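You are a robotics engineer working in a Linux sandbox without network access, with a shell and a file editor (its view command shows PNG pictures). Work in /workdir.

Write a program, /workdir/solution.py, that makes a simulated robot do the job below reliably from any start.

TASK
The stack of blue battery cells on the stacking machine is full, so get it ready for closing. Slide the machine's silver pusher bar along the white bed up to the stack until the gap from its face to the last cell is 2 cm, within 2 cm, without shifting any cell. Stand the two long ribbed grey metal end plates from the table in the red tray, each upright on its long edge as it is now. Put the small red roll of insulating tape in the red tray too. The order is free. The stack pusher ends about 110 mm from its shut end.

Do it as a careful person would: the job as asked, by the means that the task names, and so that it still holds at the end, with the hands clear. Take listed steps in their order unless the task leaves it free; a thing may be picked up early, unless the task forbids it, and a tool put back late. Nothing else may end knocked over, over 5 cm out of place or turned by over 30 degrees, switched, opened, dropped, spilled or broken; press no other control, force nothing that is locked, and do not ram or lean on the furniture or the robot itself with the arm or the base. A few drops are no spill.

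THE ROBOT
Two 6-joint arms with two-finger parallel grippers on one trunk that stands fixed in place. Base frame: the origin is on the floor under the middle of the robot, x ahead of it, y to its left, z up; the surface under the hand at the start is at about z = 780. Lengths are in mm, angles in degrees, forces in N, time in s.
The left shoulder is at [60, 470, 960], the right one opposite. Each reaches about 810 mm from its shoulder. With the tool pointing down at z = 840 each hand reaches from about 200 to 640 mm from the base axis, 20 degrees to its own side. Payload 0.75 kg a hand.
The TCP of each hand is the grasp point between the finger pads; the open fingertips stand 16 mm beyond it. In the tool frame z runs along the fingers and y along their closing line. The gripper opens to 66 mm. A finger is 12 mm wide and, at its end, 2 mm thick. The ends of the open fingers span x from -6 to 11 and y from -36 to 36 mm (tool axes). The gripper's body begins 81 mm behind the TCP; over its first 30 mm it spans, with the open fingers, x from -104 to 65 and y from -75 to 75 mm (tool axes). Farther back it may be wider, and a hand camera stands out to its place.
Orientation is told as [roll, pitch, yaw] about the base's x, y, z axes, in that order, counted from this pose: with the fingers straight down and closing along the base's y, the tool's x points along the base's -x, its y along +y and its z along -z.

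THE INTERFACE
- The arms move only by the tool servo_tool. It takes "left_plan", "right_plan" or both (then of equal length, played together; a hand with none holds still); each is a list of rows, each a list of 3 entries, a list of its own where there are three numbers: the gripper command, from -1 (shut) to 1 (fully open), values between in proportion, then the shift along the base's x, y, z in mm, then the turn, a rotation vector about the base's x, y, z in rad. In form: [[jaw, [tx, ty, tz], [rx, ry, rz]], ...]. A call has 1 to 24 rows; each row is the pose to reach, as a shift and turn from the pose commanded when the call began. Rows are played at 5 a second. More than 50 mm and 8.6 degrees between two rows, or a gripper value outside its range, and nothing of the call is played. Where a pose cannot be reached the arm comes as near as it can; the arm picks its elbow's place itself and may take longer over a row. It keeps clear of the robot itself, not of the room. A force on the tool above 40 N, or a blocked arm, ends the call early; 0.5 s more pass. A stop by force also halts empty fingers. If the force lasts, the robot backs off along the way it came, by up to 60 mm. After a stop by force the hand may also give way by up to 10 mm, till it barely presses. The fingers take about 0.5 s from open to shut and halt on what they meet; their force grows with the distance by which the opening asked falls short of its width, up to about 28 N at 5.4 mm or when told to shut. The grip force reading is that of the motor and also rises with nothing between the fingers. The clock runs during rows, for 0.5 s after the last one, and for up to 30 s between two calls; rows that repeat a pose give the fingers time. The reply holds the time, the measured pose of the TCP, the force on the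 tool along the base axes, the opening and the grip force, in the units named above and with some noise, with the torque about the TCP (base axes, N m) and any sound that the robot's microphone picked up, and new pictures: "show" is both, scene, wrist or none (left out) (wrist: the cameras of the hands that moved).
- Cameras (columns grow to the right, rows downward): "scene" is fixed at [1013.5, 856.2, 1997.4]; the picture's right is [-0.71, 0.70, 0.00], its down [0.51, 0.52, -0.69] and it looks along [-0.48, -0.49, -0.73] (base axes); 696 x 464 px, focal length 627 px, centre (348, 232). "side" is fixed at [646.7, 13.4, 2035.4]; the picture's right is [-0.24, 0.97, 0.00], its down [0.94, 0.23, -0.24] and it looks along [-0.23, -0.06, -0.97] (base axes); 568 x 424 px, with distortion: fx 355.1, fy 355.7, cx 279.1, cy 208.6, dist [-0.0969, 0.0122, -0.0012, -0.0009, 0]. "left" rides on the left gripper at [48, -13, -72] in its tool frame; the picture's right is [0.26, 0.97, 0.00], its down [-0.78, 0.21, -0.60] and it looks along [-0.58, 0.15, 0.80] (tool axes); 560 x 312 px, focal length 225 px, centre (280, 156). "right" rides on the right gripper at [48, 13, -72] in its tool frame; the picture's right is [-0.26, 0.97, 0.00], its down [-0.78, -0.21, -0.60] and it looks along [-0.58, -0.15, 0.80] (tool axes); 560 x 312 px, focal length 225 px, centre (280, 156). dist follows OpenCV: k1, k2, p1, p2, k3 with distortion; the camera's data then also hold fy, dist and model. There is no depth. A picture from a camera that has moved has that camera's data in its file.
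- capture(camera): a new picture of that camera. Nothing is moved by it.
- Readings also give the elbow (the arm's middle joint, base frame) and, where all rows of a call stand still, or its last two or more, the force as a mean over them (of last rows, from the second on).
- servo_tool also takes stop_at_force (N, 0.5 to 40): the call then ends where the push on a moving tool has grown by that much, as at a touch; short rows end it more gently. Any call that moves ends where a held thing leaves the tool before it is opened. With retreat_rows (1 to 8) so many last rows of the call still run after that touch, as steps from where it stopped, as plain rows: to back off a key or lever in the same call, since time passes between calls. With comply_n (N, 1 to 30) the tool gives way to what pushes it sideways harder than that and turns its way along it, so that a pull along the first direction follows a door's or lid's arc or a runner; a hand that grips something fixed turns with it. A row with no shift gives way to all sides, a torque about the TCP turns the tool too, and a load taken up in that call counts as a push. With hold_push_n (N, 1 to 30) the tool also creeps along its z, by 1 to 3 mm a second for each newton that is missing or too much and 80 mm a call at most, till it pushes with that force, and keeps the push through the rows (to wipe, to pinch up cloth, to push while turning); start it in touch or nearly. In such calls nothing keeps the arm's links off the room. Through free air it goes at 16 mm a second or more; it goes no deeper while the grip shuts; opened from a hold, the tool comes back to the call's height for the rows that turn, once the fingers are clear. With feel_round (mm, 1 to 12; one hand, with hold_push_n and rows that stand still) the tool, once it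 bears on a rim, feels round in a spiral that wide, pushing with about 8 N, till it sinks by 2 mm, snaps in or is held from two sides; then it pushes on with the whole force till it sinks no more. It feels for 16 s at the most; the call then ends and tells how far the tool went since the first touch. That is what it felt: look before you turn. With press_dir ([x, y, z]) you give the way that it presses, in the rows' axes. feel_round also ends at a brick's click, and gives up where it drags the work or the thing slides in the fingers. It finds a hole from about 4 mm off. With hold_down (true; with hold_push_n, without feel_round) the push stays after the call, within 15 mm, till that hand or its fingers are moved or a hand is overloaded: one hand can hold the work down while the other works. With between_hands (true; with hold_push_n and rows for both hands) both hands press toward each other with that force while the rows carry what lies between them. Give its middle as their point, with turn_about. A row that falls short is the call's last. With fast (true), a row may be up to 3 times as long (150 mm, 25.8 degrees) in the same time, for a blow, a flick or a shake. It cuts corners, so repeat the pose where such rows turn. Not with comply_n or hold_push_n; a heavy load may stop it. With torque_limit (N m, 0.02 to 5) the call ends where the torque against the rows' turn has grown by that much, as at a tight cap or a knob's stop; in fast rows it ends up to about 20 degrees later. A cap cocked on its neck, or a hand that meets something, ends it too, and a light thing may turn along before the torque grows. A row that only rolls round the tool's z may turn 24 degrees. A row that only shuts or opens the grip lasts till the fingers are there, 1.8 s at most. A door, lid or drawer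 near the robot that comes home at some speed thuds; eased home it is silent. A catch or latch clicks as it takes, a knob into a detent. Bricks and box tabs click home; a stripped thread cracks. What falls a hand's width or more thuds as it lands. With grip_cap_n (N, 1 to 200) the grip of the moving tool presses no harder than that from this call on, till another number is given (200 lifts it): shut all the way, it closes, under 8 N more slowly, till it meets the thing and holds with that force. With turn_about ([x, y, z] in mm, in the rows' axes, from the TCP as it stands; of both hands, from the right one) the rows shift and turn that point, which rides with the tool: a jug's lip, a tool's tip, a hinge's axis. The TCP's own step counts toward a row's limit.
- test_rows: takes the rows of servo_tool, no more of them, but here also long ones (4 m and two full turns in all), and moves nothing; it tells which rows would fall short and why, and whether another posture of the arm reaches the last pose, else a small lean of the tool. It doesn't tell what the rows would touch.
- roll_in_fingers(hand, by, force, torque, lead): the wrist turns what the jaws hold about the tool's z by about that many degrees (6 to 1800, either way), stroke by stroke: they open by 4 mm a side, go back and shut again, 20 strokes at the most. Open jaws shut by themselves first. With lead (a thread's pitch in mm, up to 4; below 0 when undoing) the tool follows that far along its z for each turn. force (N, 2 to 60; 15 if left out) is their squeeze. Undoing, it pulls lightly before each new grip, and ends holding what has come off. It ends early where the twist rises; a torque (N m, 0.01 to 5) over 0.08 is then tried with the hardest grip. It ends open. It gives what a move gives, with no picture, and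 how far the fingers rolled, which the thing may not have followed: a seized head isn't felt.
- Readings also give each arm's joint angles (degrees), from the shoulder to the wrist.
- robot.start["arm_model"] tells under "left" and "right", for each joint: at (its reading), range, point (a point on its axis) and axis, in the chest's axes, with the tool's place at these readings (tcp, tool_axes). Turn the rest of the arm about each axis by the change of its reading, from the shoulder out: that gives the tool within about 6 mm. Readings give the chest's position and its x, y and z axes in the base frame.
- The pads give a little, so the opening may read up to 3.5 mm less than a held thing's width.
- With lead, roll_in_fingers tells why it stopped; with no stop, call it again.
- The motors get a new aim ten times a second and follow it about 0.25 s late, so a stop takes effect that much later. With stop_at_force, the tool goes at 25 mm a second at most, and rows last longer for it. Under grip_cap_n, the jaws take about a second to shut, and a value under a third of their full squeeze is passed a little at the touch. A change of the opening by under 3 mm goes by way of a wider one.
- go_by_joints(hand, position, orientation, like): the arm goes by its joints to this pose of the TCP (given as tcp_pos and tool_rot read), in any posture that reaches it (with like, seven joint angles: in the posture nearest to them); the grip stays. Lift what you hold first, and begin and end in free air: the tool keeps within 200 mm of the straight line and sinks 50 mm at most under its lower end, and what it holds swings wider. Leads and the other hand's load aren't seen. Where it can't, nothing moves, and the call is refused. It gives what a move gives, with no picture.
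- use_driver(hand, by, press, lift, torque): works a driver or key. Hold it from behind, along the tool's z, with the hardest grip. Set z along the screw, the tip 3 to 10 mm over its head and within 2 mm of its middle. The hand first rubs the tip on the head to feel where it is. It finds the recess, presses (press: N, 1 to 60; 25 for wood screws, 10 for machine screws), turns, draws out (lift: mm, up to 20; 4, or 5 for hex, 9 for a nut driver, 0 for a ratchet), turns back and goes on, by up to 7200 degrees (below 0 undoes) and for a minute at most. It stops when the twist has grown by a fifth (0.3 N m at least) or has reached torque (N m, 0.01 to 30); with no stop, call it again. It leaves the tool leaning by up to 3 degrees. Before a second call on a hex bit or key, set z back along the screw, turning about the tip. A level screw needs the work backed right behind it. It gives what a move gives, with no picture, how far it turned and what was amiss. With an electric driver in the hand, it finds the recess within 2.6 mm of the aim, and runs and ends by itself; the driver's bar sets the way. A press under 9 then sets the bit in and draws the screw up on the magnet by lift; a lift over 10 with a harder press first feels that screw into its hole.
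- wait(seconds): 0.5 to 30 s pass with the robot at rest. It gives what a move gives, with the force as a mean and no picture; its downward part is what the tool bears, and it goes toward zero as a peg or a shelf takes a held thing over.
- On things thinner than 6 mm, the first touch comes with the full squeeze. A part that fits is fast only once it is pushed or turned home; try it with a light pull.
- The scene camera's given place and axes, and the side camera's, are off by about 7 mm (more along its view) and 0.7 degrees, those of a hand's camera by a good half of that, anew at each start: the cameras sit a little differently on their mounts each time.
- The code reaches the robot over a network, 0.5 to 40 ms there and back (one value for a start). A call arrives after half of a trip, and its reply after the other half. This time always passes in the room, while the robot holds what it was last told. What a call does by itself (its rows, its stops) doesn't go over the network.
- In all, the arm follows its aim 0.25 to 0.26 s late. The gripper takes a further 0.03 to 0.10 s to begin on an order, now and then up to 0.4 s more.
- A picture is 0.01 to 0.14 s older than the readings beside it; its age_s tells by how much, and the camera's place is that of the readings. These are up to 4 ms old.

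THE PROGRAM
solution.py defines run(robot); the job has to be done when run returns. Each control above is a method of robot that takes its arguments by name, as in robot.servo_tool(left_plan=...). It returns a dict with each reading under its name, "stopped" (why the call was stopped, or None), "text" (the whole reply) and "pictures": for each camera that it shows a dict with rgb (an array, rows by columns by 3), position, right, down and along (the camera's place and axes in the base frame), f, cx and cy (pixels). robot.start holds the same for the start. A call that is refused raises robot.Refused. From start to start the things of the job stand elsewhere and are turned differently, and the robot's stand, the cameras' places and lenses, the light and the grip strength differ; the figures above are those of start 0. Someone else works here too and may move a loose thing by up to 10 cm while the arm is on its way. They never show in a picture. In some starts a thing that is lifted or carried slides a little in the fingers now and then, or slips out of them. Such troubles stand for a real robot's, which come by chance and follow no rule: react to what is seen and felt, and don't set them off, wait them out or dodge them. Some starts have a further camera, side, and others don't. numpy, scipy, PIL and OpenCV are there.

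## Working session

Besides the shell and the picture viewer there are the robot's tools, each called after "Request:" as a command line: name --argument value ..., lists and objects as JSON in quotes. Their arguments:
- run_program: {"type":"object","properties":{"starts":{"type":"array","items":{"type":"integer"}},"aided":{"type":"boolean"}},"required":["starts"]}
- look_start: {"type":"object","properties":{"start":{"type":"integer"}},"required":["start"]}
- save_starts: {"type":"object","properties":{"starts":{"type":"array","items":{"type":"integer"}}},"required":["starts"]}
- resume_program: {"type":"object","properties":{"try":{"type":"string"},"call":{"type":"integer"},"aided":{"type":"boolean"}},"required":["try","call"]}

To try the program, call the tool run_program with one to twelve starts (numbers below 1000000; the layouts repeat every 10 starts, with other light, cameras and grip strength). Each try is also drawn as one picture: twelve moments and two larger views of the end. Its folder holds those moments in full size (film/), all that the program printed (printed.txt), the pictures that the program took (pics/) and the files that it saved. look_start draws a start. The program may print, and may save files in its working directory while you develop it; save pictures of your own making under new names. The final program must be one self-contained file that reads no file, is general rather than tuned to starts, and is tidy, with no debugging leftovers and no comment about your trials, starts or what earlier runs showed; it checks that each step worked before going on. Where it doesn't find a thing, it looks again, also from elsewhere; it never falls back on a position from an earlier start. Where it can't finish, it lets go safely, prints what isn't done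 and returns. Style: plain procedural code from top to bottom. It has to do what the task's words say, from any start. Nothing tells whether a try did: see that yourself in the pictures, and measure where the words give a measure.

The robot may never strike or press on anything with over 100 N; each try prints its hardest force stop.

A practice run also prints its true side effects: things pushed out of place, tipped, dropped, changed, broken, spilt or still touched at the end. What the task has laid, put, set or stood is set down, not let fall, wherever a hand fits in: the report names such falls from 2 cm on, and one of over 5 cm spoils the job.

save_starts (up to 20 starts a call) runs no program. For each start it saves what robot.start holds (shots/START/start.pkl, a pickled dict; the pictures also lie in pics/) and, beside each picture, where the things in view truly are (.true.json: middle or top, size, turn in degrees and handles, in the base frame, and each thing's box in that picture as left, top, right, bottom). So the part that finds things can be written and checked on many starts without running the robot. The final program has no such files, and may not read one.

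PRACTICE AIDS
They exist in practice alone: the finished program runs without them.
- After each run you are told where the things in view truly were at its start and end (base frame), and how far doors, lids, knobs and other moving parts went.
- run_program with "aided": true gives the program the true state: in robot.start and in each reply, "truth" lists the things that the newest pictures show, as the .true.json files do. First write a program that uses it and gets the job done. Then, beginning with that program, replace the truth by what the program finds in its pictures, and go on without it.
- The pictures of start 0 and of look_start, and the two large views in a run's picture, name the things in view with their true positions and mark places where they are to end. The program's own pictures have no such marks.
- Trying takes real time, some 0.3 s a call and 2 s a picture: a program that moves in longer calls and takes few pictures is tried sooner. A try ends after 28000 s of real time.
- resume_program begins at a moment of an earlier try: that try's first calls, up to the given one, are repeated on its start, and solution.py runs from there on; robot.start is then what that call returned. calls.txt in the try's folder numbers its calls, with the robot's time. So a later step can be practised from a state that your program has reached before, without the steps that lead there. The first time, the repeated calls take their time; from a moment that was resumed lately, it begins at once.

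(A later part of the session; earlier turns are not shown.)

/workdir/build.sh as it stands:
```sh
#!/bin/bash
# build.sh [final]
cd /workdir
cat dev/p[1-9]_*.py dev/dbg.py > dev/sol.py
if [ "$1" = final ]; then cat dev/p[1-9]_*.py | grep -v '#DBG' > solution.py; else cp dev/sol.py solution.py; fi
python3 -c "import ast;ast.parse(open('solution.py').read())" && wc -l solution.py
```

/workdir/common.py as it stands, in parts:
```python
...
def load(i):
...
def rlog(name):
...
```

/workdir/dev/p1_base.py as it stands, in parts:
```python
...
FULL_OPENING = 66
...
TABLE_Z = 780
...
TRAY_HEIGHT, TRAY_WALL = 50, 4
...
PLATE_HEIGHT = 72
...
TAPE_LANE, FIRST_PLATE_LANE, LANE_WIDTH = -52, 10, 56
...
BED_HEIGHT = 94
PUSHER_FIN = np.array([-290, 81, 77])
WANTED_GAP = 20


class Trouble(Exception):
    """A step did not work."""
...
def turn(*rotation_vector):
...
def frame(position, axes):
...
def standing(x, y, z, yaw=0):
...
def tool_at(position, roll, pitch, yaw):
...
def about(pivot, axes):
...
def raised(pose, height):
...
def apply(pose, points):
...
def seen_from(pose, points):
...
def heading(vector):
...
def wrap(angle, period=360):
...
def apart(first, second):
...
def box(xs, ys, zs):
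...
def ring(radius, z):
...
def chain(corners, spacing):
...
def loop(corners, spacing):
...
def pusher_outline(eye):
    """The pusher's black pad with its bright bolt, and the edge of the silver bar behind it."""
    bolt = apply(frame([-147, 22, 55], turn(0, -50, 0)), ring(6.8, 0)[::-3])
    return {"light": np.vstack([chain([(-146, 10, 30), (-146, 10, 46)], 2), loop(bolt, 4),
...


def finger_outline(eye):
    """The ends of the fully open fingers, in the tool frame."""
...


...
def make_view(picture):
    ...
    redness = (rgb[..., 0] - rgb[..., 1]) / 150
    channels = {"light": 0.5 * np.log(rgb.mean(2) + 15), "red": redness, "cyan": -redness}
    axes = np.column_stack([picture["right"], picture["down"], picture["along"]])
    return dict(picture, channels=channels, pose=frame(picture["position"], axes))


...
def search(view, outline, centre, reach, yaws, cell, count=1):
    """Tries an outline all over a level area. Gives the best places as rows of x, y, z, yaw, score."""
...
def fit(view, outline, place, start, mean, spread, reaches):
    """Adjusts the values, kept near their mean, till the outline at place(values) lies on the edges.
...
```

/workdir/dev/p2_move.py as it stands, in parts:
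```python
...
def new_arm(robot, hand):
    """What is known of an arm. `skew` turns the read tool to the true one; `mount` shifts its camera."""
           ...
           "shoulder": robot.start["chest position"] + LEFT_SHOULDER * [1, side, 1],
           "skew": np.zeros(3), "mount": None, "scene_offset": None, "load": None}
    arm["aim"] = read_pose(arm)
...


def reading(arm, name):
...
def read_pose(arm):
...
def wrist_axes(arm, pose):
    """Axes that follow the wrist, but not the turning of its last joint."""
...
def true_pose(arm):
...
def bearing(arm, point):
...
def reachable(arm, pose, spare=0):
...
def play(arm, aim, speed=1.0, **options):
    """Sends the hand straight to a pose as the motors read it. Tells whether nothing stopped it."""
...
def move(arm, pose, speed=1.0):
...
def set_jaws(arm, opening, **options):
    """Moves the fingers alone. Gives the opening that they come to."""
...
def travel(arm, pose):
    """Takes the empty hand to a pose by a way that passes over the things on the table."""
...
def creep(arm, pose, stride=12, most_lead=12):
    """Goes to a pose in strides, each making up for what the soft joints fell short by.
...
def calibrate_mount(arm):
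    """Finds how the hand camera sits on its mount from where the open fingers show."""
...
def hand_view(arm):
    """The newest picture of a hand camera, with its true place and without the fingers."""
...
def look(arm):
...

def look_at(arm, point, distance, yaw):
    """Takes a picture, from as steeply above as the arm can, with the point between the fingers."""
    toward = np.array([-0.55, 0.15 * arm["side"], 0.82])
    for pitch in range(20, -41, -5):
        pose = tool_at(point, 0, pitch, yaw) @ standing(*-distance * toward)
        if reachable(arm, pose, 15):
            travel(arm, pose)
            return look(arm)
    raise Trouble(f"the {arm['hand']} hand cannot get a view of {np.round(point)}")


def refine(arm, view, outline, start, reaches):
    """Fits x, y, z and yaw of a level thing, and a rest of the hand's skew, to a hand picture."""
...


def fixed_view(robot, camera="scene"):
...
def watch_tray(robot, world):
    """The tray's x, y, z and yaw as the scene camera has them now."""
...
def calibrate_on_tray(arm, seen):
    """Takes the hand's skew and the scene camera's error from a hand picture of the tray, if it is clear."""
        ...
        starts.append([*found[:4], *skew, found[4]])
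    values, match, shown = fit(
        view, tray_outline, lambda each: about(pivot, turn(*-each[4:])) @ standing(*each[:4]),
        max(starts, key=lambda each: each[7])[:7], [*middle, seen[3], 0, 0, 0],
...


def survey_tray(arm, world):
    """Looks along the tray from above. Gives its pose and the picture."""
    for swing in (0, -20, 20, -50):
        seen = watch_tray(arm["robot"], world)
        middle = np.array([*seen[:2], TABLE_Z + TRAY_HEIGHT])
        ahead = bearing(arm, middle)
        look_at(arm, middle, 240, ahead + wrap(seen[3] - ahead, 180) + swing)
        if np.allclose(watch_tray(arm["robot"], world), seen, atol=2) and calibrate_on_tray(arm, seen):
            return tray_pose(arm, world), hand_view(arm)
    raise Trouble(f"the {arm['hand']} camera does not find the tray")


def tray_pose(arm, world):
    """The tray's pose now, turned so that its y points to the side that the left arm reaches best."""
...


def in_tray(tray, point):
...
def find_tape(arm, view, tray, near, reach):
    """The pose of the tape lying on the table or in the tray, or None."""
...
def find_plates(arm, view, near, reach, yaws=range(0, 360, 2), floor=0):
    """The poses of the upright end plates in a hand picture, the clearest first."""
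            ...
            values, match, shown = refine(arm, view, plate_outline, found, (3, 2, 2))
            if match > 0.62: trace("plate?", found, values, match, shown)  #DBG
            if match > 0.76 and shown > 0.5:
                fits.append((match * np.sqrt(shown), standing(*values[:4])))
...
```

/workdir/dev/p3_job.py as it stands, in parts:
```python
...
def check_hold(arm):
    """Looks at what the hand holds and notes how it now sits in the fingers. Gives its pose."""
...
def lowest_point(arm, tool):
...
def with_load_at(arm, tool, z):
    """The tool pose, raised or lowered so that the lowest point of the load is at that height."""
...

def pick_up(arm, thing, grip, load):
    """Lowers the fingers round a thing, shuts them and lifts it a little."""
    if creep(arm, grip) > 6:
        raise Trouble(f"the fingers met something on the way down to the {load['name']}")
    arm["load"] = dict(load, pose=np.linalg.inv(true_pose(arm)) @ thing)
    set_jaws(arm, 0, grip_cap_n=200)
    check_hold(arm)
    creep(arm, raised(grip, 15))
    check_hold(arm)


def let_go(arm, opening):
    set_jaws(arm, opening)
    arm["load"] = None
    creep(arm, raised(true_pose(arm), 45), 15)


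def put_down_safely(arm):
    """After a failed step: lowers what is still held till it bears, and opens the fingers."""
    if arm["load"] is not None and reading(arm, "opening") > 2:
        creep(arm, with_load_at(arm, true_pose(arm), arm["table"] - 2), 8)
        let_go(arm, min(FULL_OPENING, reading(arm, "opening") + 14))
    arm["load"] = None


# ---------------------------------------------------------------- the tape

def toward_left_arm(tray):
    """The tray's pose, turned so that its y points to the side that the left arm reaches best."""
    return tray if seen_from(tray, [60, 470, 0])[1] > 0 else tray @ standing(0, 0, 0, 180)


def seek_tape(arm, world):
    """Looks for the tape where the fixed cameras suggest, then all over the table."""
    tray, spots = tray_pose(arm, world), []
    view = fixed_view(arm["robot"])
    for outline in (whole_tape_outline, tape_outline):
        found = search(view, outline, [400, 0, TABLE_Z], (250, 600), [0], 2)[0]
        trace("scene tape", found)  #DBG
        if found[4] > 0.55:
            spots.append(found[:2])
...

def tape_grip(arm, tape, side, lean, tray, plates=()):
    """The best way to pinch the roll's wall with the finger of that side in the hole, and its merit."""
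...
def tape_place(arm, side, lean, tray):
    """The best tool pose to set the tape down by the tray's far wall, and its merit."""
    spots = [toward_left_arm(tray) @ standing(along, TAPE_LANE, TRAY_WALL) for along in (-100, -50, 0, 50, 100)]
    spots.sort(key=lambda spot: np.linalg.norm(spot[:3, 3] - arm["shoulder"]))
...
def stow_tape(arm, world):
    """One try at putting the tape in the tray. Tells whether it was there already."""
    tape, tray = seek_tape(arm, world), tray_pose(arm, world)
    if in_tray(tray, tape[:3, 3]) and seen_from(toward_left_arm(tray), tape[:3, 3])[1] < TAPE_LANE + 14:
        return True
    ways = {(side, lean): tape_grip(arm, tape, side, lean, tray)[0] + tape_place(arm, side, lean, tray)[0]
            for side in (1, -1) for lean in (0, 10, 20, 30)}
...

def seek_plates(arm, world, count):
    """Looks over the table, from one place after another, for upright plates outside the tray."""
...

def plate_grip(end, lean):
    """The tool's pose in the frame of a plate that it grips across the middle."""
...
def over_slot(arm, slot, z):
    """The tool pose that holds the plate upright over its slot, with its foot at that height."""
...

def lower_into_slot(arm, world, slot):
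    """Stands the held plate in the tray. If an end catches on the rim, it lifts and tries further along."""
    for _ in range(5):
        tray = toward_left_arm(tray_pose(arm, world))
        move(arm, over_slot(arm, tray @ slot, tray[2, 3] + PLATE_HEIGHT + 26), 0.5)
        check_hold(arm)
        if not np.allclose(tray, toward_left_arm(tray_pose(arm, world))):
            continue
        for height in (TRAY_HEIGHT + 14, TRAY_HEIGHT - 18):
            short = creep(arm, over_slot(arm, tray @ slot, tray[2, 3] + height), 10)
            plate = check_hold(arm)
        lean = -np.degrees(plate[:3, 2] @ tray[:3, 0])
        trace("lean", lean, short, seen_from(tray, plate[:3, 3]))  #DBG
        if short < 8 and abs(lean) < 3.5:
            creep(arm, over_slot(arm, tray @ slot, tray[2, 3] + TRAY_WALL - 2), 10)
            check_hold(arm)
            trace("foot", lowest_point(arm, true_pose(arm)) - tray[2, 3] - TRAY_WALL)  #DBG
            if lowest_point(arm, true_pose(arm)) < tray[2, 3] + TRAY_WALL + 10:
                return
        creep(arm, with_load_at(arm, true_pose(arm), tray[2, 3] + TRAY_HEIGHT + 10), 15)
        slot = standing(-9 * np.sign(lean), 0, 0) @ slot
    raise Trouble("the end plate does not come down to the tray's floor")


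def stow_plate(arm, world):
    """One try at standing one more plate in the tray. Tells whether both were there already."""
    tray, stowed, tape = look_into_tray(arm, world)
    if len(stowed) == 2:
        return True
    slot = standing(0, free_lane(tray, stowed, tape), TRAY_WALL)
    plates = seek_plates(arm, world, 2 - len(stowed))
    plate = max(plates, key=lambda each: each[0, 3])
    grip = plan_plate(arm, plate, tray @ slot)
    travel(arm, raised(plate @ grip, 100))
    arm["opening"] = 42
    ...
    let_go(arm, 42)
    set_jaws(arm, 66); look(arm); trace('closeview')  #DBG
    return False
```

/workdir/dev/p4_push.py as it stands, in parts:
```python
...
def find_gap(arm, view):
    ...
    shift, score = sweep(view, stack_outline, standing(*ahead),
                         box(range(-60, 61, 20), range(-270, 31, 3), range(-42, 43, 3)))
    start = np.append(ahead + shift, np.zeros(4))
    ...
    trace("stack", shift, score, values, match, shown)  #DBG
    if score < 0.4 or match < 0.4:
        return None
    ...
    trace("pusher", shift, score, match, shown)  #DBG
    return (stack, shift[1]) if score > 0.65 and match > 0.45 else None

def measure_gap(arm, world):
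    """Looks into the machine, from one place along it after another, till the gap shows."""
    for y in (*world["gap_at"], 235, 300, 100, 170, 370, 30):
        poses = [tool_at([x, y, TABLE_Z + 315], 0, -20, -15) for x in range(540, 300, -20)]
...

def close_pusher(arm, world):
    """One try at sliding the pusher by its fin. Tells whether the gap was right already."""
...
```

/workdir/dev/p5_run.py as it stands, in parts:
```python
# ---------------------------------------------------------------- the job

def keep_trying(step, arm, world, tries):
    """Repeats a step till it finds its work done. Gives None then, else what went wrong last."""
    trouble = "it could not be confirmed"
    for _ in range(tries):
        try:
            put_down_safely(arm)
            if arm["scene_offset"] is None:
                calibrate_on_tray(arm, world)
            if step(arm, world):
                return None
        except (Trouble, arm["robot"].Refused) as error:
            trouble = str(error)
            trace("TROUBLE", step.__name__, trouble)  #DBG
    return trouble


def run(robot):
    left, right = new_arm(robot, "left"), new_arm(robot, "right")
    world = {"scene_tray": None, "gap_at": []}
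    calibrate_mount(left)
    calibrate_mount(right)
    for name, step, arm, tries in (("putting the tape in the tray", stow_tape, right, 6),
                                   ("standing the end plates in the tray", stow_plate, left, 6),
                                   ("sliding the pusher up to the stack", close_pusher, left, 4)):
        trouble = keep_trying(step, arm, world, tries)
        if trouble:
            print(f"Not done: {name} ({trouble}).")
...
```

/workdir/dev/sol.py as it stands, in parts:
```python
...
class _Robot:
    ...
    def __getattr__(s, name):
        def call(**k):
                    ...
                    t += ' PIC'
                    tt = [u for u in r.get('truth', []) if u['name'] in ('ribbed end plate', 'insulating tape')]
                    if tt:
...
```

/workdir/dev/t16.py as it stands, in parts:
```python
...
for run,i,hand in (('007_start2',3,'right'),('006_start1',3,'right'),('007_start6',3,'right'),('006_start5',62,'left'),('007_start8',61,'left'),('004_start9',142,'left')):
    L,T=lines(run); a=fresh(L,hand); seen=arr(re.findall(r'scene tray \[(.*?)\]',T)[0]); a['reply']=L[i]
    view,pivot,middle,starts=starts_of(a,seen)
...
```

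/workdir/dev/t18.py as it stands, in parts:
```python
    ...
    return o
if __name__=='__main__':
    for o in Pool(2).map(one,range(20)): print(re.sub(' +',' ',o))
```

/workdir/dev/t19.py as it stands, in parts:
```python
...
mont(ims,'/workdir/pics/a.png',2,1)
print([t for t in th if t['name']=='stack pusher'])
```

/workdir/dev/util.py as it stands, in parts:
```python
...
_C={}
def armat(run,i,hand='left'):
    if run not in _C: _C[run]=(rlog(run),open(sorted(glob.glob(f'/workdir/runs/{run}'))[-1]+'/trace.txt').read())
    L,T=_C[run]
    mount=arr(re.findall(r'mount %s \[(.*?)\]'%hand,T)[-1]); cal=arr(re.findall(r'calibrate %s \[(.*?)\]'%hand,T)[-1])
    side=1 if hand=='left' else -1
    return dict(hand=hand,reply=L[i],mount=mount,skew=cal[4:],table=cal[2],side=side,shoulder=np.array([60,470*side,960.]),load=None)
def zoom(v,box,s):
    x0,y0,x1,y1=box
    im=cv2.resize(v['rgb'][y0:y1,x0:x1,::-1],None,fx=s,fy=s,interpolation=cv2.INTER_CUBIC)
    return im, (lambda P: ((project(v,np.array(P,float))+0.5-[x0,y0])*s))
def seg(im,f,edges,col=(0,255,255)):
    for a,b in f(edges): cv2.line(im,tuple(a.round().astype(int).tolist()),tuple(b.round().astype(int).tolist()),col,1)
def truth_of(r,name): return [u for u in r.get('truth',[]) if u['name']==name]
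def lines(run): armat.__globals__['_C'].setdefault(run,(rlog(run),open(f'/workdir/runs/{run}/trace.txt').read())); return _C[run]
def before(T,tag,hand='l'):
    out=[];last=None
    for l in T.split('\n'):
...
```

View /workdir/pics/a.png

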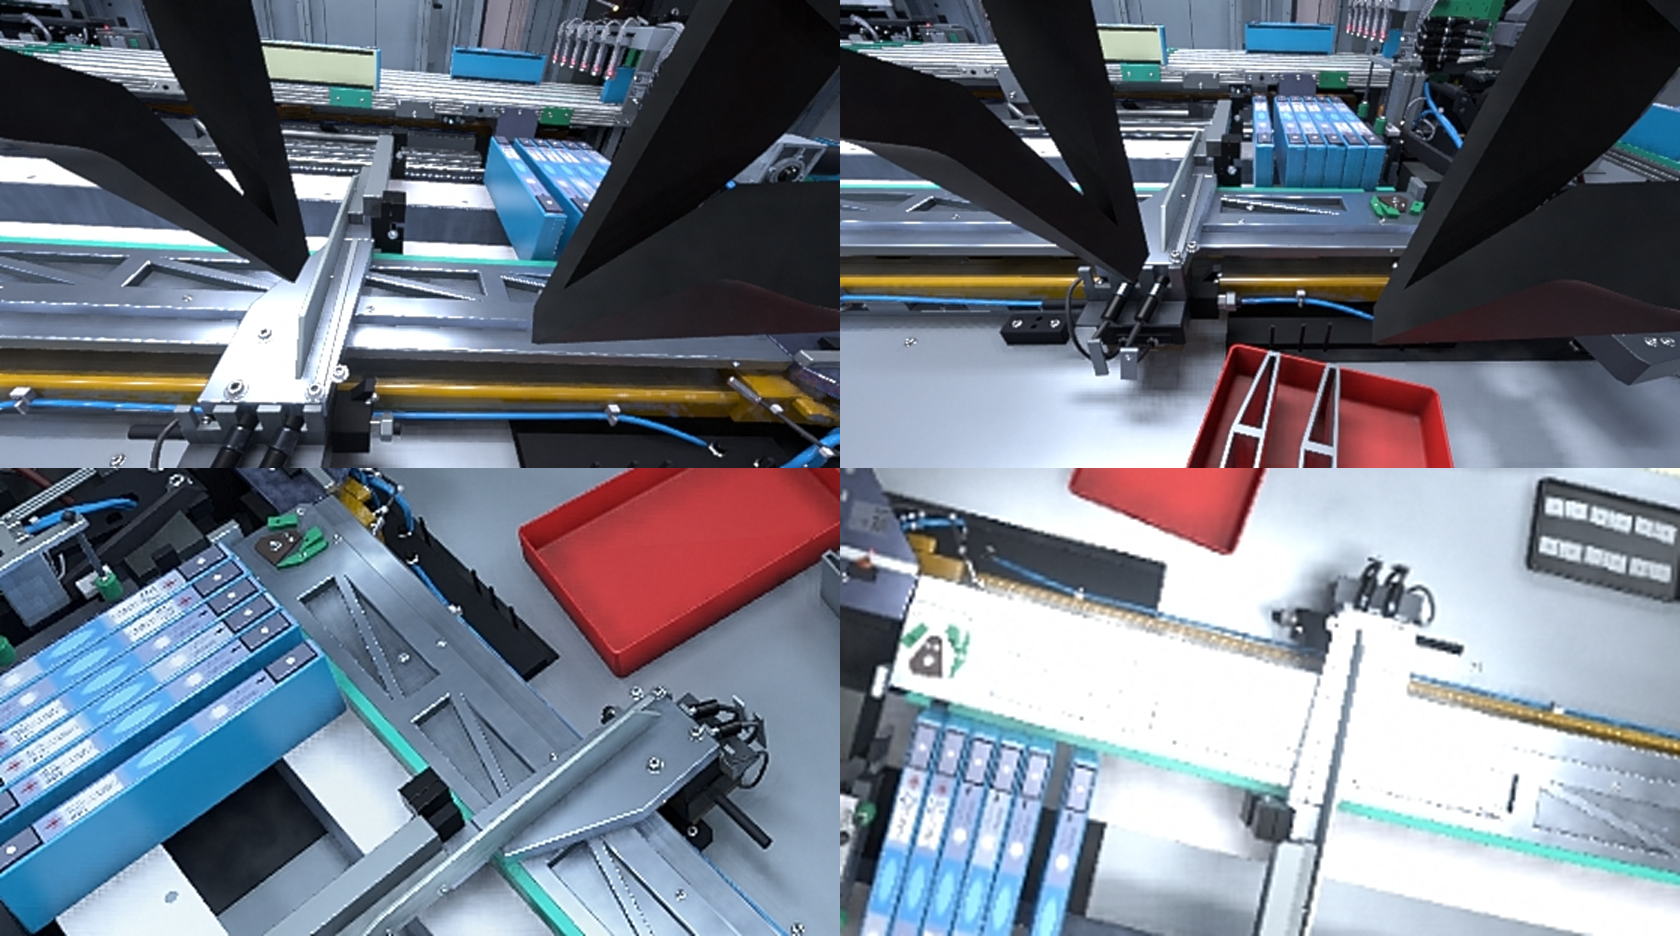

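```bash
cd /workdir && python3 - <<'E'
p=open('dev/p1_base.py').read()
p=p.replace('''    channels = {"light": 0.5 * np.log(rgb.mean(2) + 15), "red": redness, "cyan": -redness}
''','''    # Closing the slits between the blue cells leaves only the stack's outer edges.
    channels = {"light": 0.5 * np.log(rgb.mean(2) + 15), "red": redness,
                "cyan": cv2.morphologyEx(-redness, cv2.MORPH_CLOSE, np.ones((1, 17)))}
''')
open('dev/p1_base.py','w').write(p)
p=open('dev/p2_move.py').read()
old=p[p.index('    values, match, shown = fit(\n        view, tray_outline, lambda each'):p.index('def survey_tray')]
new='''    for start in sorted(starts, key=lambda each: -each[7])[:5]:
        values, match, shown = fit(
            view, tray_outline, lambda each: about(pivot, turn(*-each[4:])) @ standing(*each[:4]),
            start[:7], [*middle, seen[3], 0, 0, 0], [40, 40, 4, 0.7, 4, 4, 3], (12, 8, 5, 3, 2, 2))
        trace("calibrate", arm["hand"], values, match, shown, dbg_fit.bias)  #DBG
        if match > 0.87 and shown > 0.6:
            arm["skew"] = values[4:] @ wrist_axes(arm, read_pose(arm))
            arm["scene_offset"], arm["table"] = values[:4] - seen, values[2]
            return True
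    return False


'''
p=p.replace(old,new)
open('dev/p2_move.py','w').write(p)
p=open('dev/util.py').read()
a=p.index('def armat'); b=p.index('def zoom')
p=p[:a]+'''_A={}
def armat(run,i,hand='left'):
    L,T=lines(run)
    c=[k for k in before(T,'calibrate '+hand,hand[0])+(before(T,'tray [') if hand=='left' else []) if k<=i]
    key=(run,hand,max(c))
    if key not in _A:
        a=fresh(L,hand); seen=arr(re.findall(r'scene tray \\[(.*?)\\]',T)[0])
        for k in sorted(c)[::-1]:
            a['reply']=L[k]
            if a['mount'] is None: calibrate_mount(a)
            if calibrate_on_tray(a,seen): break
        _A[key]=a; sol._TXT.clear()
    return dict(_A[key],reply=L[i])
'''+p[b:]
p=p.replace("def lines(run): armat.__globals__['_C'].setdefault(run,(rlog(run),open(f'/workdir/runs/{run}/trace.txt').read())); return _C[run]","def lines(run):\n    if run not in _C: _C[run]=(rlog(run),open(f'/workdir/runs/{run}/trace.txt').read())\n    return _C[run]")
open('dev/util.py','w').write(p)
E
./build.sh; cd dev; cat > t8.py <<'E'
from util import *
from multiprocessing import Pool
def one(run):
    L,T=lines(run); o=[]
    for i in before(T,'stack'):
        r=L[i]; a=armat(run,i); v=hand_view(a); g=find_gap(a,v); tr=[-u['now'] for u in r.get('truth',[]) if u['name']=='stack pusher']
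        s=re.sub(r'\[.*?\]','',sol._TXT[0],1).replace('# stack','')+(re.sub(r'\[.*?\]','',sol._TXT[1]) if len(sol._TXT)>1 else '')
        o.append(f"{run} {i} eye{v['pose'][1,3]:.0f} true{tr} err {'None' if g is None else round(g[1]-(tr or [0])[0],1)} {s}"); sol._TXT.clear()
    return o
if __name__=='__main__':
    runs=[r.split('/')[-1] for g in sys.argv[1:] for r in sorted(glob.glob('/workdir/runs/'+g))]
    for r in Pool(2).map(one,runs):
        if r: print(re.sub(r' +',' ','\n'.join(r)))
E
python3 t8.py '00[5-7]*'
```

```text
1002 solution.py
006_start1 181 eye242 true[150.0] err -2.2 0.69 [944.1 84.6 875.2 0.14 -0.08 -0.20 -1.1] 0.99 0.77 # pusher 1.00 0.79 1.00
006_start1 206 eye89 true[37.7] err -2.7 0.82 [949.7 87.1 875.6 0.11 -0.06 0.10 -0.87] 0.95 1.00 # pusher 0.92 0.74 1.00
006_start1 213 eye88 true[37.7] err -2.2 0.78 [957.6 89.2 876.0 0.09 0.07 -0.30 -0.72] 0.92 1.00 # pusher 0.96 0.77 1.00
006_start1 215 eye236 true[37.7] err -1.7 0.66 [949.9 86.7 875.9 0.10 0.75 -0.92 -0.90] 0.78 0.79 # pusher 0.97 0.89 1.00
006_start1 237 eye95 true[32.5] err -4.6 0.81 [954.1 95.1 875.9 0.01 0.52 -0.17 -0.10] 0.94 1.00 # pusher 0.94 0.89 1.00
006_start5 183 eye242 true[150.0] err -1.4 0.69 [949.9 126.6 873.3 -0.13 -0.24 -0.75 1.1] 0.98 0.82 # pusher 1.00 0.83 1.00
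006_start5 207 eye145 true[39.2] err -2.4 0.89 [950.2 126.9 873.1 -0.12 -0.28 -0.53 0.96] 0.99 1.00 # pusher 0.90 0.74 1.00
006_start5 209 eye240 true[39.2] err -2.0 0.66 [949.0 129.5 873.1 -0.15 0.18 -0.76 1.3] 0.98 0.82 # pusher 0.98 1.00 1.00
006_start5 230 eye146 true[37.3] err -2.8 0.86 [950.7 131.9 873.1 -0.17 -0.01 -0.60 1.4] 0.92 1.00 # pusher 0.90 0.85 1.00
006_start5 249 eye140 true[25.8] err -2.1 0.86 [951.8 126.4 873.2 -0.10 -0.23 -0.64 0.82] 0.98 1.00 # pusher 0.91 0.70 1.00
006_start5 251 eye239 true[25.8] err -2.1 0.66 [948.2 127.7 873.0 -0.15 -0.11 -0.65 1.2] 0.87 0.83 # pusher 0.99 0.87 1.00
007_start10 265 eye237 true[150.0] err -3.7 0.56 [948.9 88.5 874.7 0.05 0.69 -0.57 -0.44] 0.82 0.70 # pusher 1.00 0.96 1.00
007_start10 267 eye298 true[150.0] err None 0.51 [1027.6 80.4 874.7 -0.07 -0.47 -1.6 0.44] 0.88 0.64 # pusher 0.37 0.17 1.00
007_start10 269 eye101 true[150.0] err -13.7 0.73 [937.7 87.2 874.4 0.12 0.34 -0.19 -1.0] 0.98 1.00 # pusher 0.75 0.68 0.87
007_start10 271 eye169 true[150.0] err -3.7 0.70 [943.9 83.4 874.5 0.16 0.54 -0.43 -1.3] 0.98 0.93 # pusher 0.99 0.85 1.00
007_start10 296 eye87 true[6.7] err -2.5 0.76 [943.4 84.6 874.6 0.10 0.05 -0.47 -0.83] 0.92 1.00 # pusher 0.89 0.87 1.00
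007_start10 317 eye77 true[12.0] err -6.0 0.75 [942.0 87.9 874.7 0.13 0.45 -0.40 -1.0] 0.94 1.00 # pusher 0.86 0.74 1.00
007_start2 192 eye241 true[150.0] err -1.3 0.65 [949.8 82.9 873.8 0.05 0.50 -0.42 -0.42] 0.96 0.70 # pusher 1.00 0.89 1.00
007_start2 213 eye93 true[7.2] err -4.7 0.90 [947.6 86.2 873.3 0.02 -0.09 0.04 -0.13] 0.98 1.00 # pusher 0.92 0.74 1.00
007_start2 235 eye100 true[24.1] err -4.4 0.88 [947.0 85.1 873.4 0.04 -0.20 0.12 -0.28] 0.88 1.00 # pusher 0.94 0.64 1.00
007_start3 231 eye236 true[150.0] err 1.2 0.57 [948.8 72.4 873.2 0.02 1.2 -0.15 -0.20] 1.00 0.64 # pusher 1.00 0.79 1.00
007_start3 233 eye297 true[150.0] err None 0.41 [1005.5 62.8 873.1 -0.09 0.10 -0.99 0.67] 0.96 0.43 # pusher 0.55 0.60 1.00
007_start3 235 eye97 true[150.0] err -2.6 0.79 [944.6 74.9 873.0 -0.04 0.56 -0.14 0.26] 0.93 1.00 # pusher 0.93 0.85 1.00
007_start3 257 eye52 true[-0.7] err -3.3 0.65 [947.5 58.6 873.2 0.22 -0.41 -0.32 -1.8] 0.86 1.00 # pusher 0.67 0.62 1.00
007_start3 277 eye5 true[-7.5] err 67.6 0.41 [952.1 -1.4 873.3 0.03 0.23 -0.43 -0.33] 0.57 1.00 # pusher 0.98 0.89 1.00
007_start6 174 eye240 true[150.0] err -1.7 0.64 [941.5 80.2 875.1 0.11 -0.12 -0.12 -0.90] 0.91 0.74 # pusher 1.00 0.79 1.00
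007_start6 200 eye81 true[0.6] err -3.3 0.78 [940.8 82.4 875.1 0.10 -0.04 -0.56 -0.81] 0.95 1.00 # pusher 0.80 0.66 1.00
007_start6 217 eye35 true[0.1] err 37.1 0.47 [945.2 46.1 875.1 0.01 0.24 -0.79 -0.10] 0.56 1.00 # pusher 0.85 0.62 1.00
007_start6 223 eye38 true[0.1] err 13.5 0.45 [939.2 67.1 875.1 0.01 0.20 -0.54 -0.12] 0.57 1.00 # pusher 0.88 0.64 1.00
007_start7 227 eye243 true[150.0] err 1.6 0.63 [946.0 71.8 873.7 0.01 0.54 -0.87 -0.10] 0.91 0.71 # pusher 1.00 0.79 1.00
007_start7 252 eye89 true[12.7] err -1.8 0.77 [945.6 75.8 873.2 -0.02 -0.23 -0.41 0.18] 0.92 1.00 # pusher 0.88 0.62 1.00
007_start8 188 eye245 true[150.0] err 1.2 0.61 [945.0 69.2 878.1 -0.07 -0.06 0.31 0.53] 0.96 0.70 # pusher 1.00 0.79 1.00
007_start8 213 eye101 true[37.8] err -3.5 0.88 [947.5 75.6 878.0 -0.12 0.70 -0.07 0.87] 1.00 1.00 # pusher 0.90 0.66 1.00
007_start8 233 eye76 true[4.1] err -1.8 0.82 [948.8 67.2 878.1 -0.00 -0.02 -0.17 -0.03] 0.96 1.00 # pusher 0.93 0.66 1.00
007_start8 251 eye86 true[8.3] err -2.6 0.88 [948.6 70.7 878.1 -0.06 0.40 -0.10 0.45] 0.98 1.00 # pusher 0.92 0.66 1.00/workdir/dev/t8.py:7: DeprecationWarning: 'count' is passed as positional argument
  s=re.sub(r'\[.*?\]','',sol._TXT[0],1).replace('# stack','')+(re.sub(r'\[.*?\]','',sol._TXT[1]) if len(sol._TXT)>1 else '')
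/workdir/dev/t8.py:7: DeprecationWarning: 'count' is passed as positional argument
  s=re.sub(r'\[.*?\]','',sol._TXT[0],1).replace('# stack','')+(re.sub(r'\[.*?\]','',sol._TXT[1]) if len(sol._TXT)>1 else '')
```

```bash
cd /workdir && python3 - <<'E'
def sub(f,old,new,cnt=1):
    p=open(f).read(); assert p.count(old)>=1,(f,old); open(f,'w').write(p.replace(old,new) if cnt==0 else p.replace(old,new,cnt))
def between(f,a,b,new):
    p=open(f).read(); i=p.index(a); j=p.index(b,i) if b else len(p); open(f,'w').write(p[:i]+new+p[j:])
f='dev/p1_base.py'
sub(f,'[-290, 81, 77]','[-288, 79, 78]')
between(f,'    bolt = apply','def finger_outline','''    bolt = apply(frame([-147, 19.5, 55], turn(0, -50, 0)), ring(6.8, 0)[::-3])
    return {"light": np.vstack([chain([(-146, 7.5, 30), (-146, 7.5, 46)], 2), loop(bolt, 4),
                                chain([(-141, 7.5, 70), (-141, 7.5, 94), (-117, 7.5, 94), (-117, 27, 94)], 4),
                                chain([(120, 32.5, 91), (-40, 32.5, 91)], 16)])}


''')
f='dev/p2_move.py'
between(f,'def look_at','def refine','''def look_at(arm, point, distance, yaw):
    """A picture, from as steeply above as the arm can, with the point between the fingers, or None."""
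    toward = np.array([-0.55, 0.15 * arm["side"], 0.82])
    for pitch in range(20, -41, -5):
        pose = tool_at(point, 0, pitch, yaw) @ standing(*-distance * toward)
        if reachable(arm, pose, 15):
            travel(arm, pose)
            return look(arm)
    return None


''')
between(f,'def survey_tray','def tray_pose','''def survey_tray(arm, world):
    """Looks along the tray from above, or else from the arm's side. Gives its pose and the picture."""
    for share, distance in ((1, 240), (0, 240), (0.6, 270), (-0.3, 210), (1.3, 210)):
        seen = watch_tray(arm["robot"], world)
        middle = np.array([*seen[:2], TABLE_Z + TRAY_HEIGHT])
        ahead = bearing(arm, middle)
        if (look_at(arm, middle, distance, ahead + share * wrap(seen[3] - ahead, 180))
                and np.allclose(watch_tray(arm["robot"], world), seen, atol=2) and calibrate_on_tray(arm, seen)):
            return tray_pose(arm, world), hand_view(arm)
    raise Trouble(f"the {arm['hand']} camera does not find the tray")


''')
f='dev/p3_job.py'
between(f,'def pick_up','def tape_grip','''def pick_up(arm, thing, grip, load):
    """Lowers the fingers round a thing, shuts them and lifts it a little."""
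    if creep(arm, grip) > 6:
        raise Trouble(f"the fingers met something on the way down to the {load['name']}")
    arm["load"] = dict(load, pose=np.linalg.inv(true_pose(arm)) @ thing, home=grip)
    set_jaws(arm, 0, grip_cap_n=200)
    check_hold(arm)
    creep(arm, raised(grip, 15))
    check_hold(arm)


def let_go(arm, opening):
    set_jaws(arm, opening)
    arm["load"] = None
    creep(arm, raised(true_pose(arm), 45), 15)


def put_back(arm):
    """After a failed step: sets what is still held down where it was taken from."""
    if arm["load"] is not None and reading(arm, "opening") > 2:
        home = arm["load"]["home"]
        if apart(home, true_pose(arm)) > 20:
            for pose in (true_pose(arm), home):
                move(arm, with_load_at(arm, pose, arm["table"] + PLATE_HEIGHT + 26), 0.4)
        creep(arm, with_load_at(arm, home, arm["table"] - 2), 10)
        let_go(arm, min(FULL_OPENING, reading(arm, "opening") + 12))
    arm["load"] = None


# ---------------------------------------------------------------- the tape

def seek_tape(arm, tray):
    """Looks for the tape where the scene camera suggests, then all over the table."""
    view, spots = fixed_view(arm["robot"]), []
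    for outline in (whole_tape_outline, tape_outline):
        found = search(view, outline, [400, 0, TABLE_Z], (250, 600), [0], 2)[0]
        trace("scene tape", found)  #DBG
        if found[4] > 0.6:
            spots.append(found[:3])
    for spot in (*spots, *box((330, 480), (-150, -320, -490), [TABLE_Z])):
        view = look_at(arm, spot, 210, bearing(arm, spot))
        tape = view and find_tape(arm, view, tray, spot, 220)
        if tape is not None:
            return tape
    raise Trouble("the tape is not found")


''')
sub(f,'toward_left_arm(tray) @ standing(along','tray @ standing(along')
between(f,'    tape, tray = seek_tape','    ways = {(side','''    tray, view = survey_tray(arm, world)
    tape = find_tape(arm, view, tray, tray[:3, 3], 170)
    if tape is None or not in_tray(tray, tape[:3, 3]):
        tape = seek_tape(arm, tray)
    if in_tray(tray, tape[:3, 3]) and seen_from(tray, tape[:3, 3])[1] < TAPE_LANE + 14:
        return True
''')
between(f,'def seek_plates','def plate_grip','''def seek_plates(arm, tray, count):
    """Looks over the table, from one place after another, for upright plates outside the tray."""
    plates = []
    for x, y, yaw in ((340, 410, -90), (400, 420, 0), (440, 400, -70), (380, 560, 0), (400, 260, -30)):
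        view = look_at(arm, np.array([x, y, TABLE_Z + PLATE_HEIGHT]), 250, yaw)
        for plate in find_plates(arm, view, [x, y], 190) if view else []:
            if not in_tray(tray, plate[:3, 3]) and all(apart(plate, other) > 24 for other in plates):
                plates.append(plate)
        if len(plates) >= count:
            break
    if not plates:
        raise Trouble("no upright end plate is found on the table")
    return plates


def plates_in_tray(arm, view, tray):
    yaws = heading(tray[:, 0]) + np.append(np.arange(-30, 31, 2), np.arange(150, 211, 2))
    plates = find_plates(arm, view, tray[:3, 3], 100, yaws, TRAY_WALL)
    return [plate for plate in plates if in_tray(tray, plate[:3, 3])]


def free_lane(taken):
    """Where across the tray the next plate has room, with the fingers beside it."""
    lanes = np.arange(-68, 69)
    room = np.minimum(abs(lanes[:, None] - taken).min(1), LANE_WIDTH)
    if room.max() < LANE_WIDTH - 10:
        raise Trouble("there is no room for an end plate in the tray")
    return lanes[(100 * room - abs(lanes - FIRST_PLATE_LANE)).argmax()]


''')
between(f,'def lower_into_slot','    plate = max(plates','''def lower_into_slot(arm, world, slot):
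    """Stands the held plate in the tray. If an end catches on the rim, it lifts and tries further along."""
    for _ in range(5):
        tray = tray_pose(arm, world)
        move(arm, over_slot(arm, tray @ slot, tray[2, 3] + PLATE_HEIGHT + 26), 0.5)
        check_hold(arm)
        if not np.allclose(tray, tray_pose(arm, world)):
            continue
        for height in (TRAY_HEIGHT + 14, TRAY_HEIGHT - 18, TRAY_WALL - 2):
            creep(arm, over_slot(arm, tray @ slot, tray[2, 3] + height), 10)
            lean = -np.degrees(check_hold(arm)[:3, 2] @ tray[:3, 0])
            trace("lean", lean, lowest_point(arm, true_pose(arm)) - tray[2, 3] - height, seen_from(tray, (true_pose(arm) @ arm["load"]["pose"])[:3, 3]))  #DBG
            caught = abs(lean) > 3.5 and height < TRAY_HEIGHT
            if caught or lowest_point(arm, true_pose(arm)) > tray[2, 3] + height + 12:
                break
        else:
            return
        creep(arm, with_load_at(arm, true_pose(arm), tray[2, 3] + PLATE_HEIGHT + 10), 15)
        slot[0, 3] = np.clip(slot[0, 3] - 8 * np.sign(lean), -16, 16)
    raise Trouble("the end plate does not come down to the tray's floor")


def stow_plate(arm, world):
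    """One try at standing one more plate in the tray. Tells whether both were there already."""
    tray, view = survey_tray(arm, world)
    stowed, tape = plates_in_tray(arm, view, tray), find_tape(arm, view, tray, tray[:3, 3], 170)
    trace("stowed", *[seen_from(tray, each[:3, 3]) for each in stowed])  #DBG
    if len(stowed) == 2:
        return True
    taken = [seen_from(tray, plate[:3, 3])[1] for plate in stowed]
    taken.append(TAPE_LANE if tape is None else seen_from(tray, tape[:3, 3])[1])
    slot = standing(0, free_lane(taken), TRAY_WALL)
    plates = seek_plates(arm, tray, 2 - len(stowed))
''')
sub(f,"    set_jaws(arm, 66); look(arm); trace('closeview')  #DBG\n","")
f='dev/p4_push.py'
sub(f,'range(-270, 31, 3)','range(-240, 91, 3)')
sub(f,'if score < 0.4 or match < 0.4:','if score < 0.45 or match < 0.72:')
sub(f,'if score > 0.65 and match > 0.45 else None','if score > 0.72 and match > 0.45 and shown > 0.95 else None')
sub(f,'235, 300, 100, 170, 370, 30','180, 240, 120, 300, 60, 360')
between(f,'def close_pusher',None,'''def swung(arm, pose, way):
    """The pose turned about the shoulder so far that it moves that way along y."""
    x, y, _ = pose[:3, 3] - arm["shoulder"]
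    angle = np.arcsin((y + way) / np.hypot(x, y)) - np.arctan2(y, x)
    return about(arm["shoulder"], turn(0, 0, np.degrees(angle))) @ pose


def push(arm, way):
    """Pushes along y with the shoulder's joint alone, so that the others' friction stays out of it."""
    goal = read_pose(arm)[1, 3] + way
    for _ in range(40):
        rest = (goal - read_pose(arm)[1, 3]) * np.sign(way)
        if rest < 2:
            return
        if not play(arm, swung(arm, arm["aim"], np.sign(way) * np.clip(rest / 2, 3, 15)), 0.2):
            break
    raise Trouble("the pusher does not slide")


def close_pusher(arm, world):
    """One try at sliding the pusher by its fin. Tells whether the gap was right already."""
    if arm["table"] is None:
        survey_tray(arm, world)
    stack, gap = measure_gap(arm, world)
    way = WANTED_GAP - gap
    if abs(way) < 9:
        return True
    end = standing(*apply(stack, PUSHER_FIN + [0, WANTED_GAP, 0]))
    start = tool_at(swung(arm, end, -way)[:3, 3], 0, -45, heading(stack[:, 0]))
    move(arm, standing(-15, 0, 70) @ start)
    if creep(arm, start, 20) > 8:
        raise Trouble("the fingers met something on the way down to the pusher")
    try:
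        thickness = set_jaws(arm, 0, grip_cap_n=10)
        if not 2 < thickness < 10:
            raise Trouble("the pusher's fin is not between the fingers")
        set_jaws(arm, thickness + 2 * FIN_PLAY, grip_cap_n=200)
        world["gap_at"] = [stack[1, 3] + WANTED_GAP]
        push(arm, way + (FIN_PLAY + FINGER_GIVE) * np.sign(way))
    finally:
        arm["opening"] = max(arm["opening"], reading(arm, "opening") + 2, 18)
        play(arm, swung(arm, arm["aim"], (read_pose(arm) - arm["aim"])[1, 3]), 0.2)
        play(arm, standing(-15, 0, 80) @ arm["aim"], 0.3)
    return False


''')
sub('dev/p1_base.py','WANTED_GAP = 20\n','WANTED_GAP = 20\nFIN_PLAY, FINGER_GIVE = 6, 4\n')
sub('dev/p2_move.py','"scene_offset": None, "load": None}','"scene_offset": None, "table": None, "load": None}')
open('dev/p5_run.py','w').write('''# ---------------------------------------------------------------- the job

def attempt(action, arm, *more):
    """Gives the action's result and None, or None and what went wrong."""
    try:
        return action(arm, *more), None
    except (Trouble, arm["robot"].Refused) as error:
        trace("TROUBLE", action.__name__, str(error))  #DBG
        return None, str(error)


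def run(robot):
    left, right = new_arm(robot, "left"), new_arm(robot, "right")
    world = {"scene_tray": None, "plate_side": None, "gap_at": []}
    calibrate_mount(left)
    calibrate_mount(right)
    for name, step, arm, tries in (("putting the tape in the tray", stow_tape, right, 7),
                                   ("standing the end plates in the tray", stow_plate, left, 9),
                                   ("sliding the pusher up to the stack", close_pusher, left, 6)):
        for _ in range(tries):
            done, trouble = attempt(step, arm, world)
            if done:
                break
            attempt(put_back, arm)
        else:
            print(f"Not done: {name} ({trouble or 'it could not be confirmed'}).")
        attempt(park, arm)
''')
E
./build.sh; cat > dev/ed.py <<'E'
import os; os.chdir('/workdir')
def sub(f,old,new,cnt=1):
    p=open(f).read(); assert p.count(old)>=1,(f,old); open(f,'w').write(p.replace(old,new) if cnt==0 else p.replace(old,new,cnt))
def between(f,a,b,new):
    p=open(f).read(); i=p.index(a); j=p.index(b,i) if b else len(p); open(f,'w').write(p[:i]+new+p[j:])
P1,P2,P3,P4,P5='dev/p1_base.py','dev/p2_move.py','dev/p3_job.py','dev/p4_push.py','dev/p5_run.py'
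E
cd dev; cat > t20.py <<'E'
from util import *
from multiprocessing import Pool
def one(run):
    L,T=lines(run); o=[]; seen=arr(re.findall(r'scene tray \[(.*?)\]',T)[0])
    for i in before(T,'tray [')[:4]:
        a=armat(run,i); v=hand_view(a); tray=standing(*seen+a['scene_offset']); sol._TXT.clear()
        P=plates_in_tray(a,v,tray); c=[re.sub(r'.*? (\S+)\] \[.*?(\S+) \S+ \S+ \S+ \S+\]',r'\1 z\2',t) for t in sol._TXT]; sol._TXT.clear()
        tp=find_tape(a,v,tray,tray[:3,3],170); t=sol._TXT[-1].split(']')
        n=sum(in_tray(tray,u['centre']) for u in truth_of(L[i],'ribbed end plate'))
        o.append(f"{run} {i} true {n} found {len(P)} tape {tp is not None} {t[0][-4:]}{t[-1]} | "+' ; '.join(c))
    return o
if __name__=='__main__':
    runs=[r.split('/')[-1] for g in sys.argv[1:] for r in sorted(glob.glob('/workdir/runs/'+g))]
    for r in Pool(2).map(one,runs):
        if r: print(re.sub(r' +',' ','\n'.join(r)))
E
python3 t20.py '00[5-7]*'
```

```text
1008 solution.py
005_start1 66 true 0 found 0 tape True 0.98 1.00 1.00 | 
005_start1 119 true 1 found 1 tape True 0.97 1.00 1.00 | 0.79 z785.7 0.99 1.00 ; 0.63 z787.0 0.63 1.00 ; 0.61 z787.2 0.66 1.00 ; 0.60 z786.5 0.64 1.00 ; 0.56 z786.5 0.67 0.93
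005_start3 69 true 0 found 0 tape True 0.97 1.00 1.00 | 
005_start3 123 true 1 found 1 tape True 0.97 1.00 1.00 | 0.88 z782.2 0.96 1.00 ; 0.53 z783.2 0.69 0.88
005_start4 67 true 0 found 0 tape True 0.97 1.00 1.00 | 
005_start4 122 true 1 found 1 tape True 0.96 1.00 1.00 | 0.76 z783.2 0.97 1.00 ; 0.56 z783.6 0.68 0.92 ; 0.55 z784.1 0.63 1.00 ; 0.55 z784.7 0.62 0.89
005_start4 175 true 2 found 2 tape True 0.95 1.00 1.00 | 0.72 z783.4 0.99 1.00 ; 0.70 z783.2 0.99 1.00 ; 0.52 z783.6 0.64 1.00 ; 0.52 z784.4 0.66 0.97 ; 0.52 z783.9 0.67 0.92 ; 0.49 z784.1 0.64 1.00
006_start1 62 true 0 found 0 tape True 0.98 1.00 1.00 | 
006_start1 120 true 1 found 1 tape True 0.98 1.00 1.00 | 0.81 z785.7 0.99 1.00 ; 0.63 z787.5 0.63 1.00 ; 0.62 z787.5 0.63 1.00 ; 0.61 z786.6 0.65 1.00 ; 0.55 z785.7 0.66 0.92
006_start1 178 true 2 found 2 tape True 0.98 1.00 1.00 | 0.73 z785.5 0.99 1.00 ; 0.73 z785.2 1.00 1.00 ; 0.59 z785.5 0.64 1.00 ; 0.54 z786.4 0.69 0.92 ; 0.52 z787.1 0.69 0.88
006_start5 62 true 0 found 0 tape True 0.98 1.00 1.00 | 
006_start5 124 true 1 found 1 tape True 0.98 1.00 1.00 | 0.79 z782.4 0.97 1.00 ; 0.56 z782.8 0.68 1.00 ; 0.56 z783.2 0.69 0.92
006_start5 180 true 2 found 2 tape True 0.97 1.00 1.00 | 0.83 z783.0 0.97 1.00 ; 0.74 z782.6 0.97 1.00 ; 0.54 z783.2 0.63 1.00 ; 0.53 z783.3 0.65 1.00 ; 0.52 z784.0 0.65 0.98
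007_start10 61 true 0 found 0 tape True 0.98 1.00 1.00 | 
007_start10 121 true 1 found 1 tape True 0.95 1.00 1.00 | 0.84 z783.3 0.98 1.00 ; 0.59 z784.3 0.69 1.00 ; 0.56 z784.1 0.69 0.91
007_start10 209 true 2 found 0 tape True 0.93 1.00 1.00 | 0.58 z786.6 0.67 1.00 ; 0.57 z786.1 0.70 1.00 ; 0.54 z786.6 0.64 1.00
007_start10 223 true 2 found 0 tape True 0.94 1.00 1.00 | 0.57 z786.0 0.70 1.00 ; 0.56 z786.7 0.67 1.00 ; 0.52 z786.5 0.64 1.00
007_start2 65 true 0 found 0 tape True 0.98 1.00 1.00 | 
007_start2 126 true 1 found 1 tape True 0.98 1.00 1.00 | 0.94 z782.0 0.96 1.00
007_start2 189 true 2 found 2 tape True 0.98 1.00 1.00 | 0.93 z782.6 0.99 1.00 ; 0.81 z782.8 0.93 1.00 ; 0.57 z784.3 0.62 0.94 ; 0.57 z783.4 0.70 0.89 ; 0.51 z784.7 0.63 1.00
007_start3 63 true 0 found 0 tape True 0.97 1.00 1.00 | 
007_start3 121 true 1 found 1 tape True 0.96 1.00 1.00 | 0.77 z782.5 0.98 1.00 ; 0.55 z782.9 0.68 0.89 ; 0.54 z783.7 0.62 0.84 ; 0.52 z782.7 0.63 1.00 ; 0.47 z783.1 0.63 1.00
007_start3 175 true 2 found 2 tape True 0.95 1.00 1.00 | 0.70 z782.6 0.96 1.00 ; 0.69 z782.8 0.99 1.00 ; 0.55 z783.3 0.64 0.94 ; 0.54 z783.4 0.69 0.89
007_start3 189 true 2 found 2 tape True 0.96 1.00 1.00 | 0.72 z782.4 0.98 1.00 ; 0.68 z782.7 0.99 1.00 ; 0.55 z783.2 0.71 0.89 ; 0.54 z783.7 0.66 0.93 ; 0.51 z783.2 0.63 1.00
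007_start6 55 true 0 found 0 tape True 0.98 1.00 1.00 | 0.55 z785.7 0.62 0.88
007_start6 118 true 1 found 1 tape True 0.96 1.00 1.00 | 0.88 z785.1 0.97 1.00 ; 0.54 z785.7 0.68 0.90
007_start6 171 true 2 found 2 tape True 0.96 1.00 1.00 | 0.84 z785.0 0.98 1.00 ; 0.80 z785.0 0.99 1.00 ; 0.57 z785.7 0.67 0.95 ; 0.54 z784.7 0.68 1.00 ; 0.52 z784.5 0.70 1.00
007_start7 61 true 0 found 0 tape True 0.98 1.00 1.00 | 0.55 z784.2 0.64 0.87 ; 0.53 z784.1 0.62 0.89
007_start7 116 true 1 found 1 tape True 0.96 1.00 1.00 | 0.77 z782.7 0.97 1.00 ; 0.56 z782.7 0.71 0.89
007_start7 171 true 2 found 2 tape True 0.96 1.00 1.00 | 0.74 z783.1 0.97 1.00 ; 0.73 z783.1 0.97 1.00 ; 0.50 z783.5 0.69 0.89 ; 0.50 z783.5 0.65 0.94
007_start7 185 true 2 found 2 tape True 0.95 1.00 1.00 | 0.72 z783.1 1.00 1.00 ; 0.71 z782.8 0.98 1.00
007_start8 61 true 0 found 0 tape True 0.98 1.00 1.00 | 0.51 z791.5 0.63 1.00
007_start8 127 true 1 found 1 tape True 0.97 1.00 1.00 | 0.90 z789.8 0.97 1.00 ; 0.56 z789.3 0.64 0.99 ; 0.54 z789.0 0.71 1.00 ; 0.49 z791.5 0.63 1.00 ; 0.47 z790.0 0.67 1.00 ; 0.45 z788.6 0.65 1.00
007_start8 185 true 2 found 2 tape True 0.97 1.00 1.00 | 0.89 z788.3 0.99 1.00 ; 0.81 z788.5 0.96 1.00 ; 0.58 z788.5 0.70 1.00 ; 0.55 z788.5 0.68 1.00 ; 0.53 z788.3 0.65 1.00 ; 0.53 z788.5 0.63 1.00 ; 0.49 z788.2 0.64 1.00 ; 0.42 z789.2 0.85 1.00
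```

```bash
cd /workdir && sed -i 's/if match > 0.76 and shown > 0.5/if match > 0.8 and shown > 0.5/; s/if match > 0.62: trace/if match > 0.72: trace/' dev/p2_move.py && ./build.sh
```

```text
1008 solution.py
```

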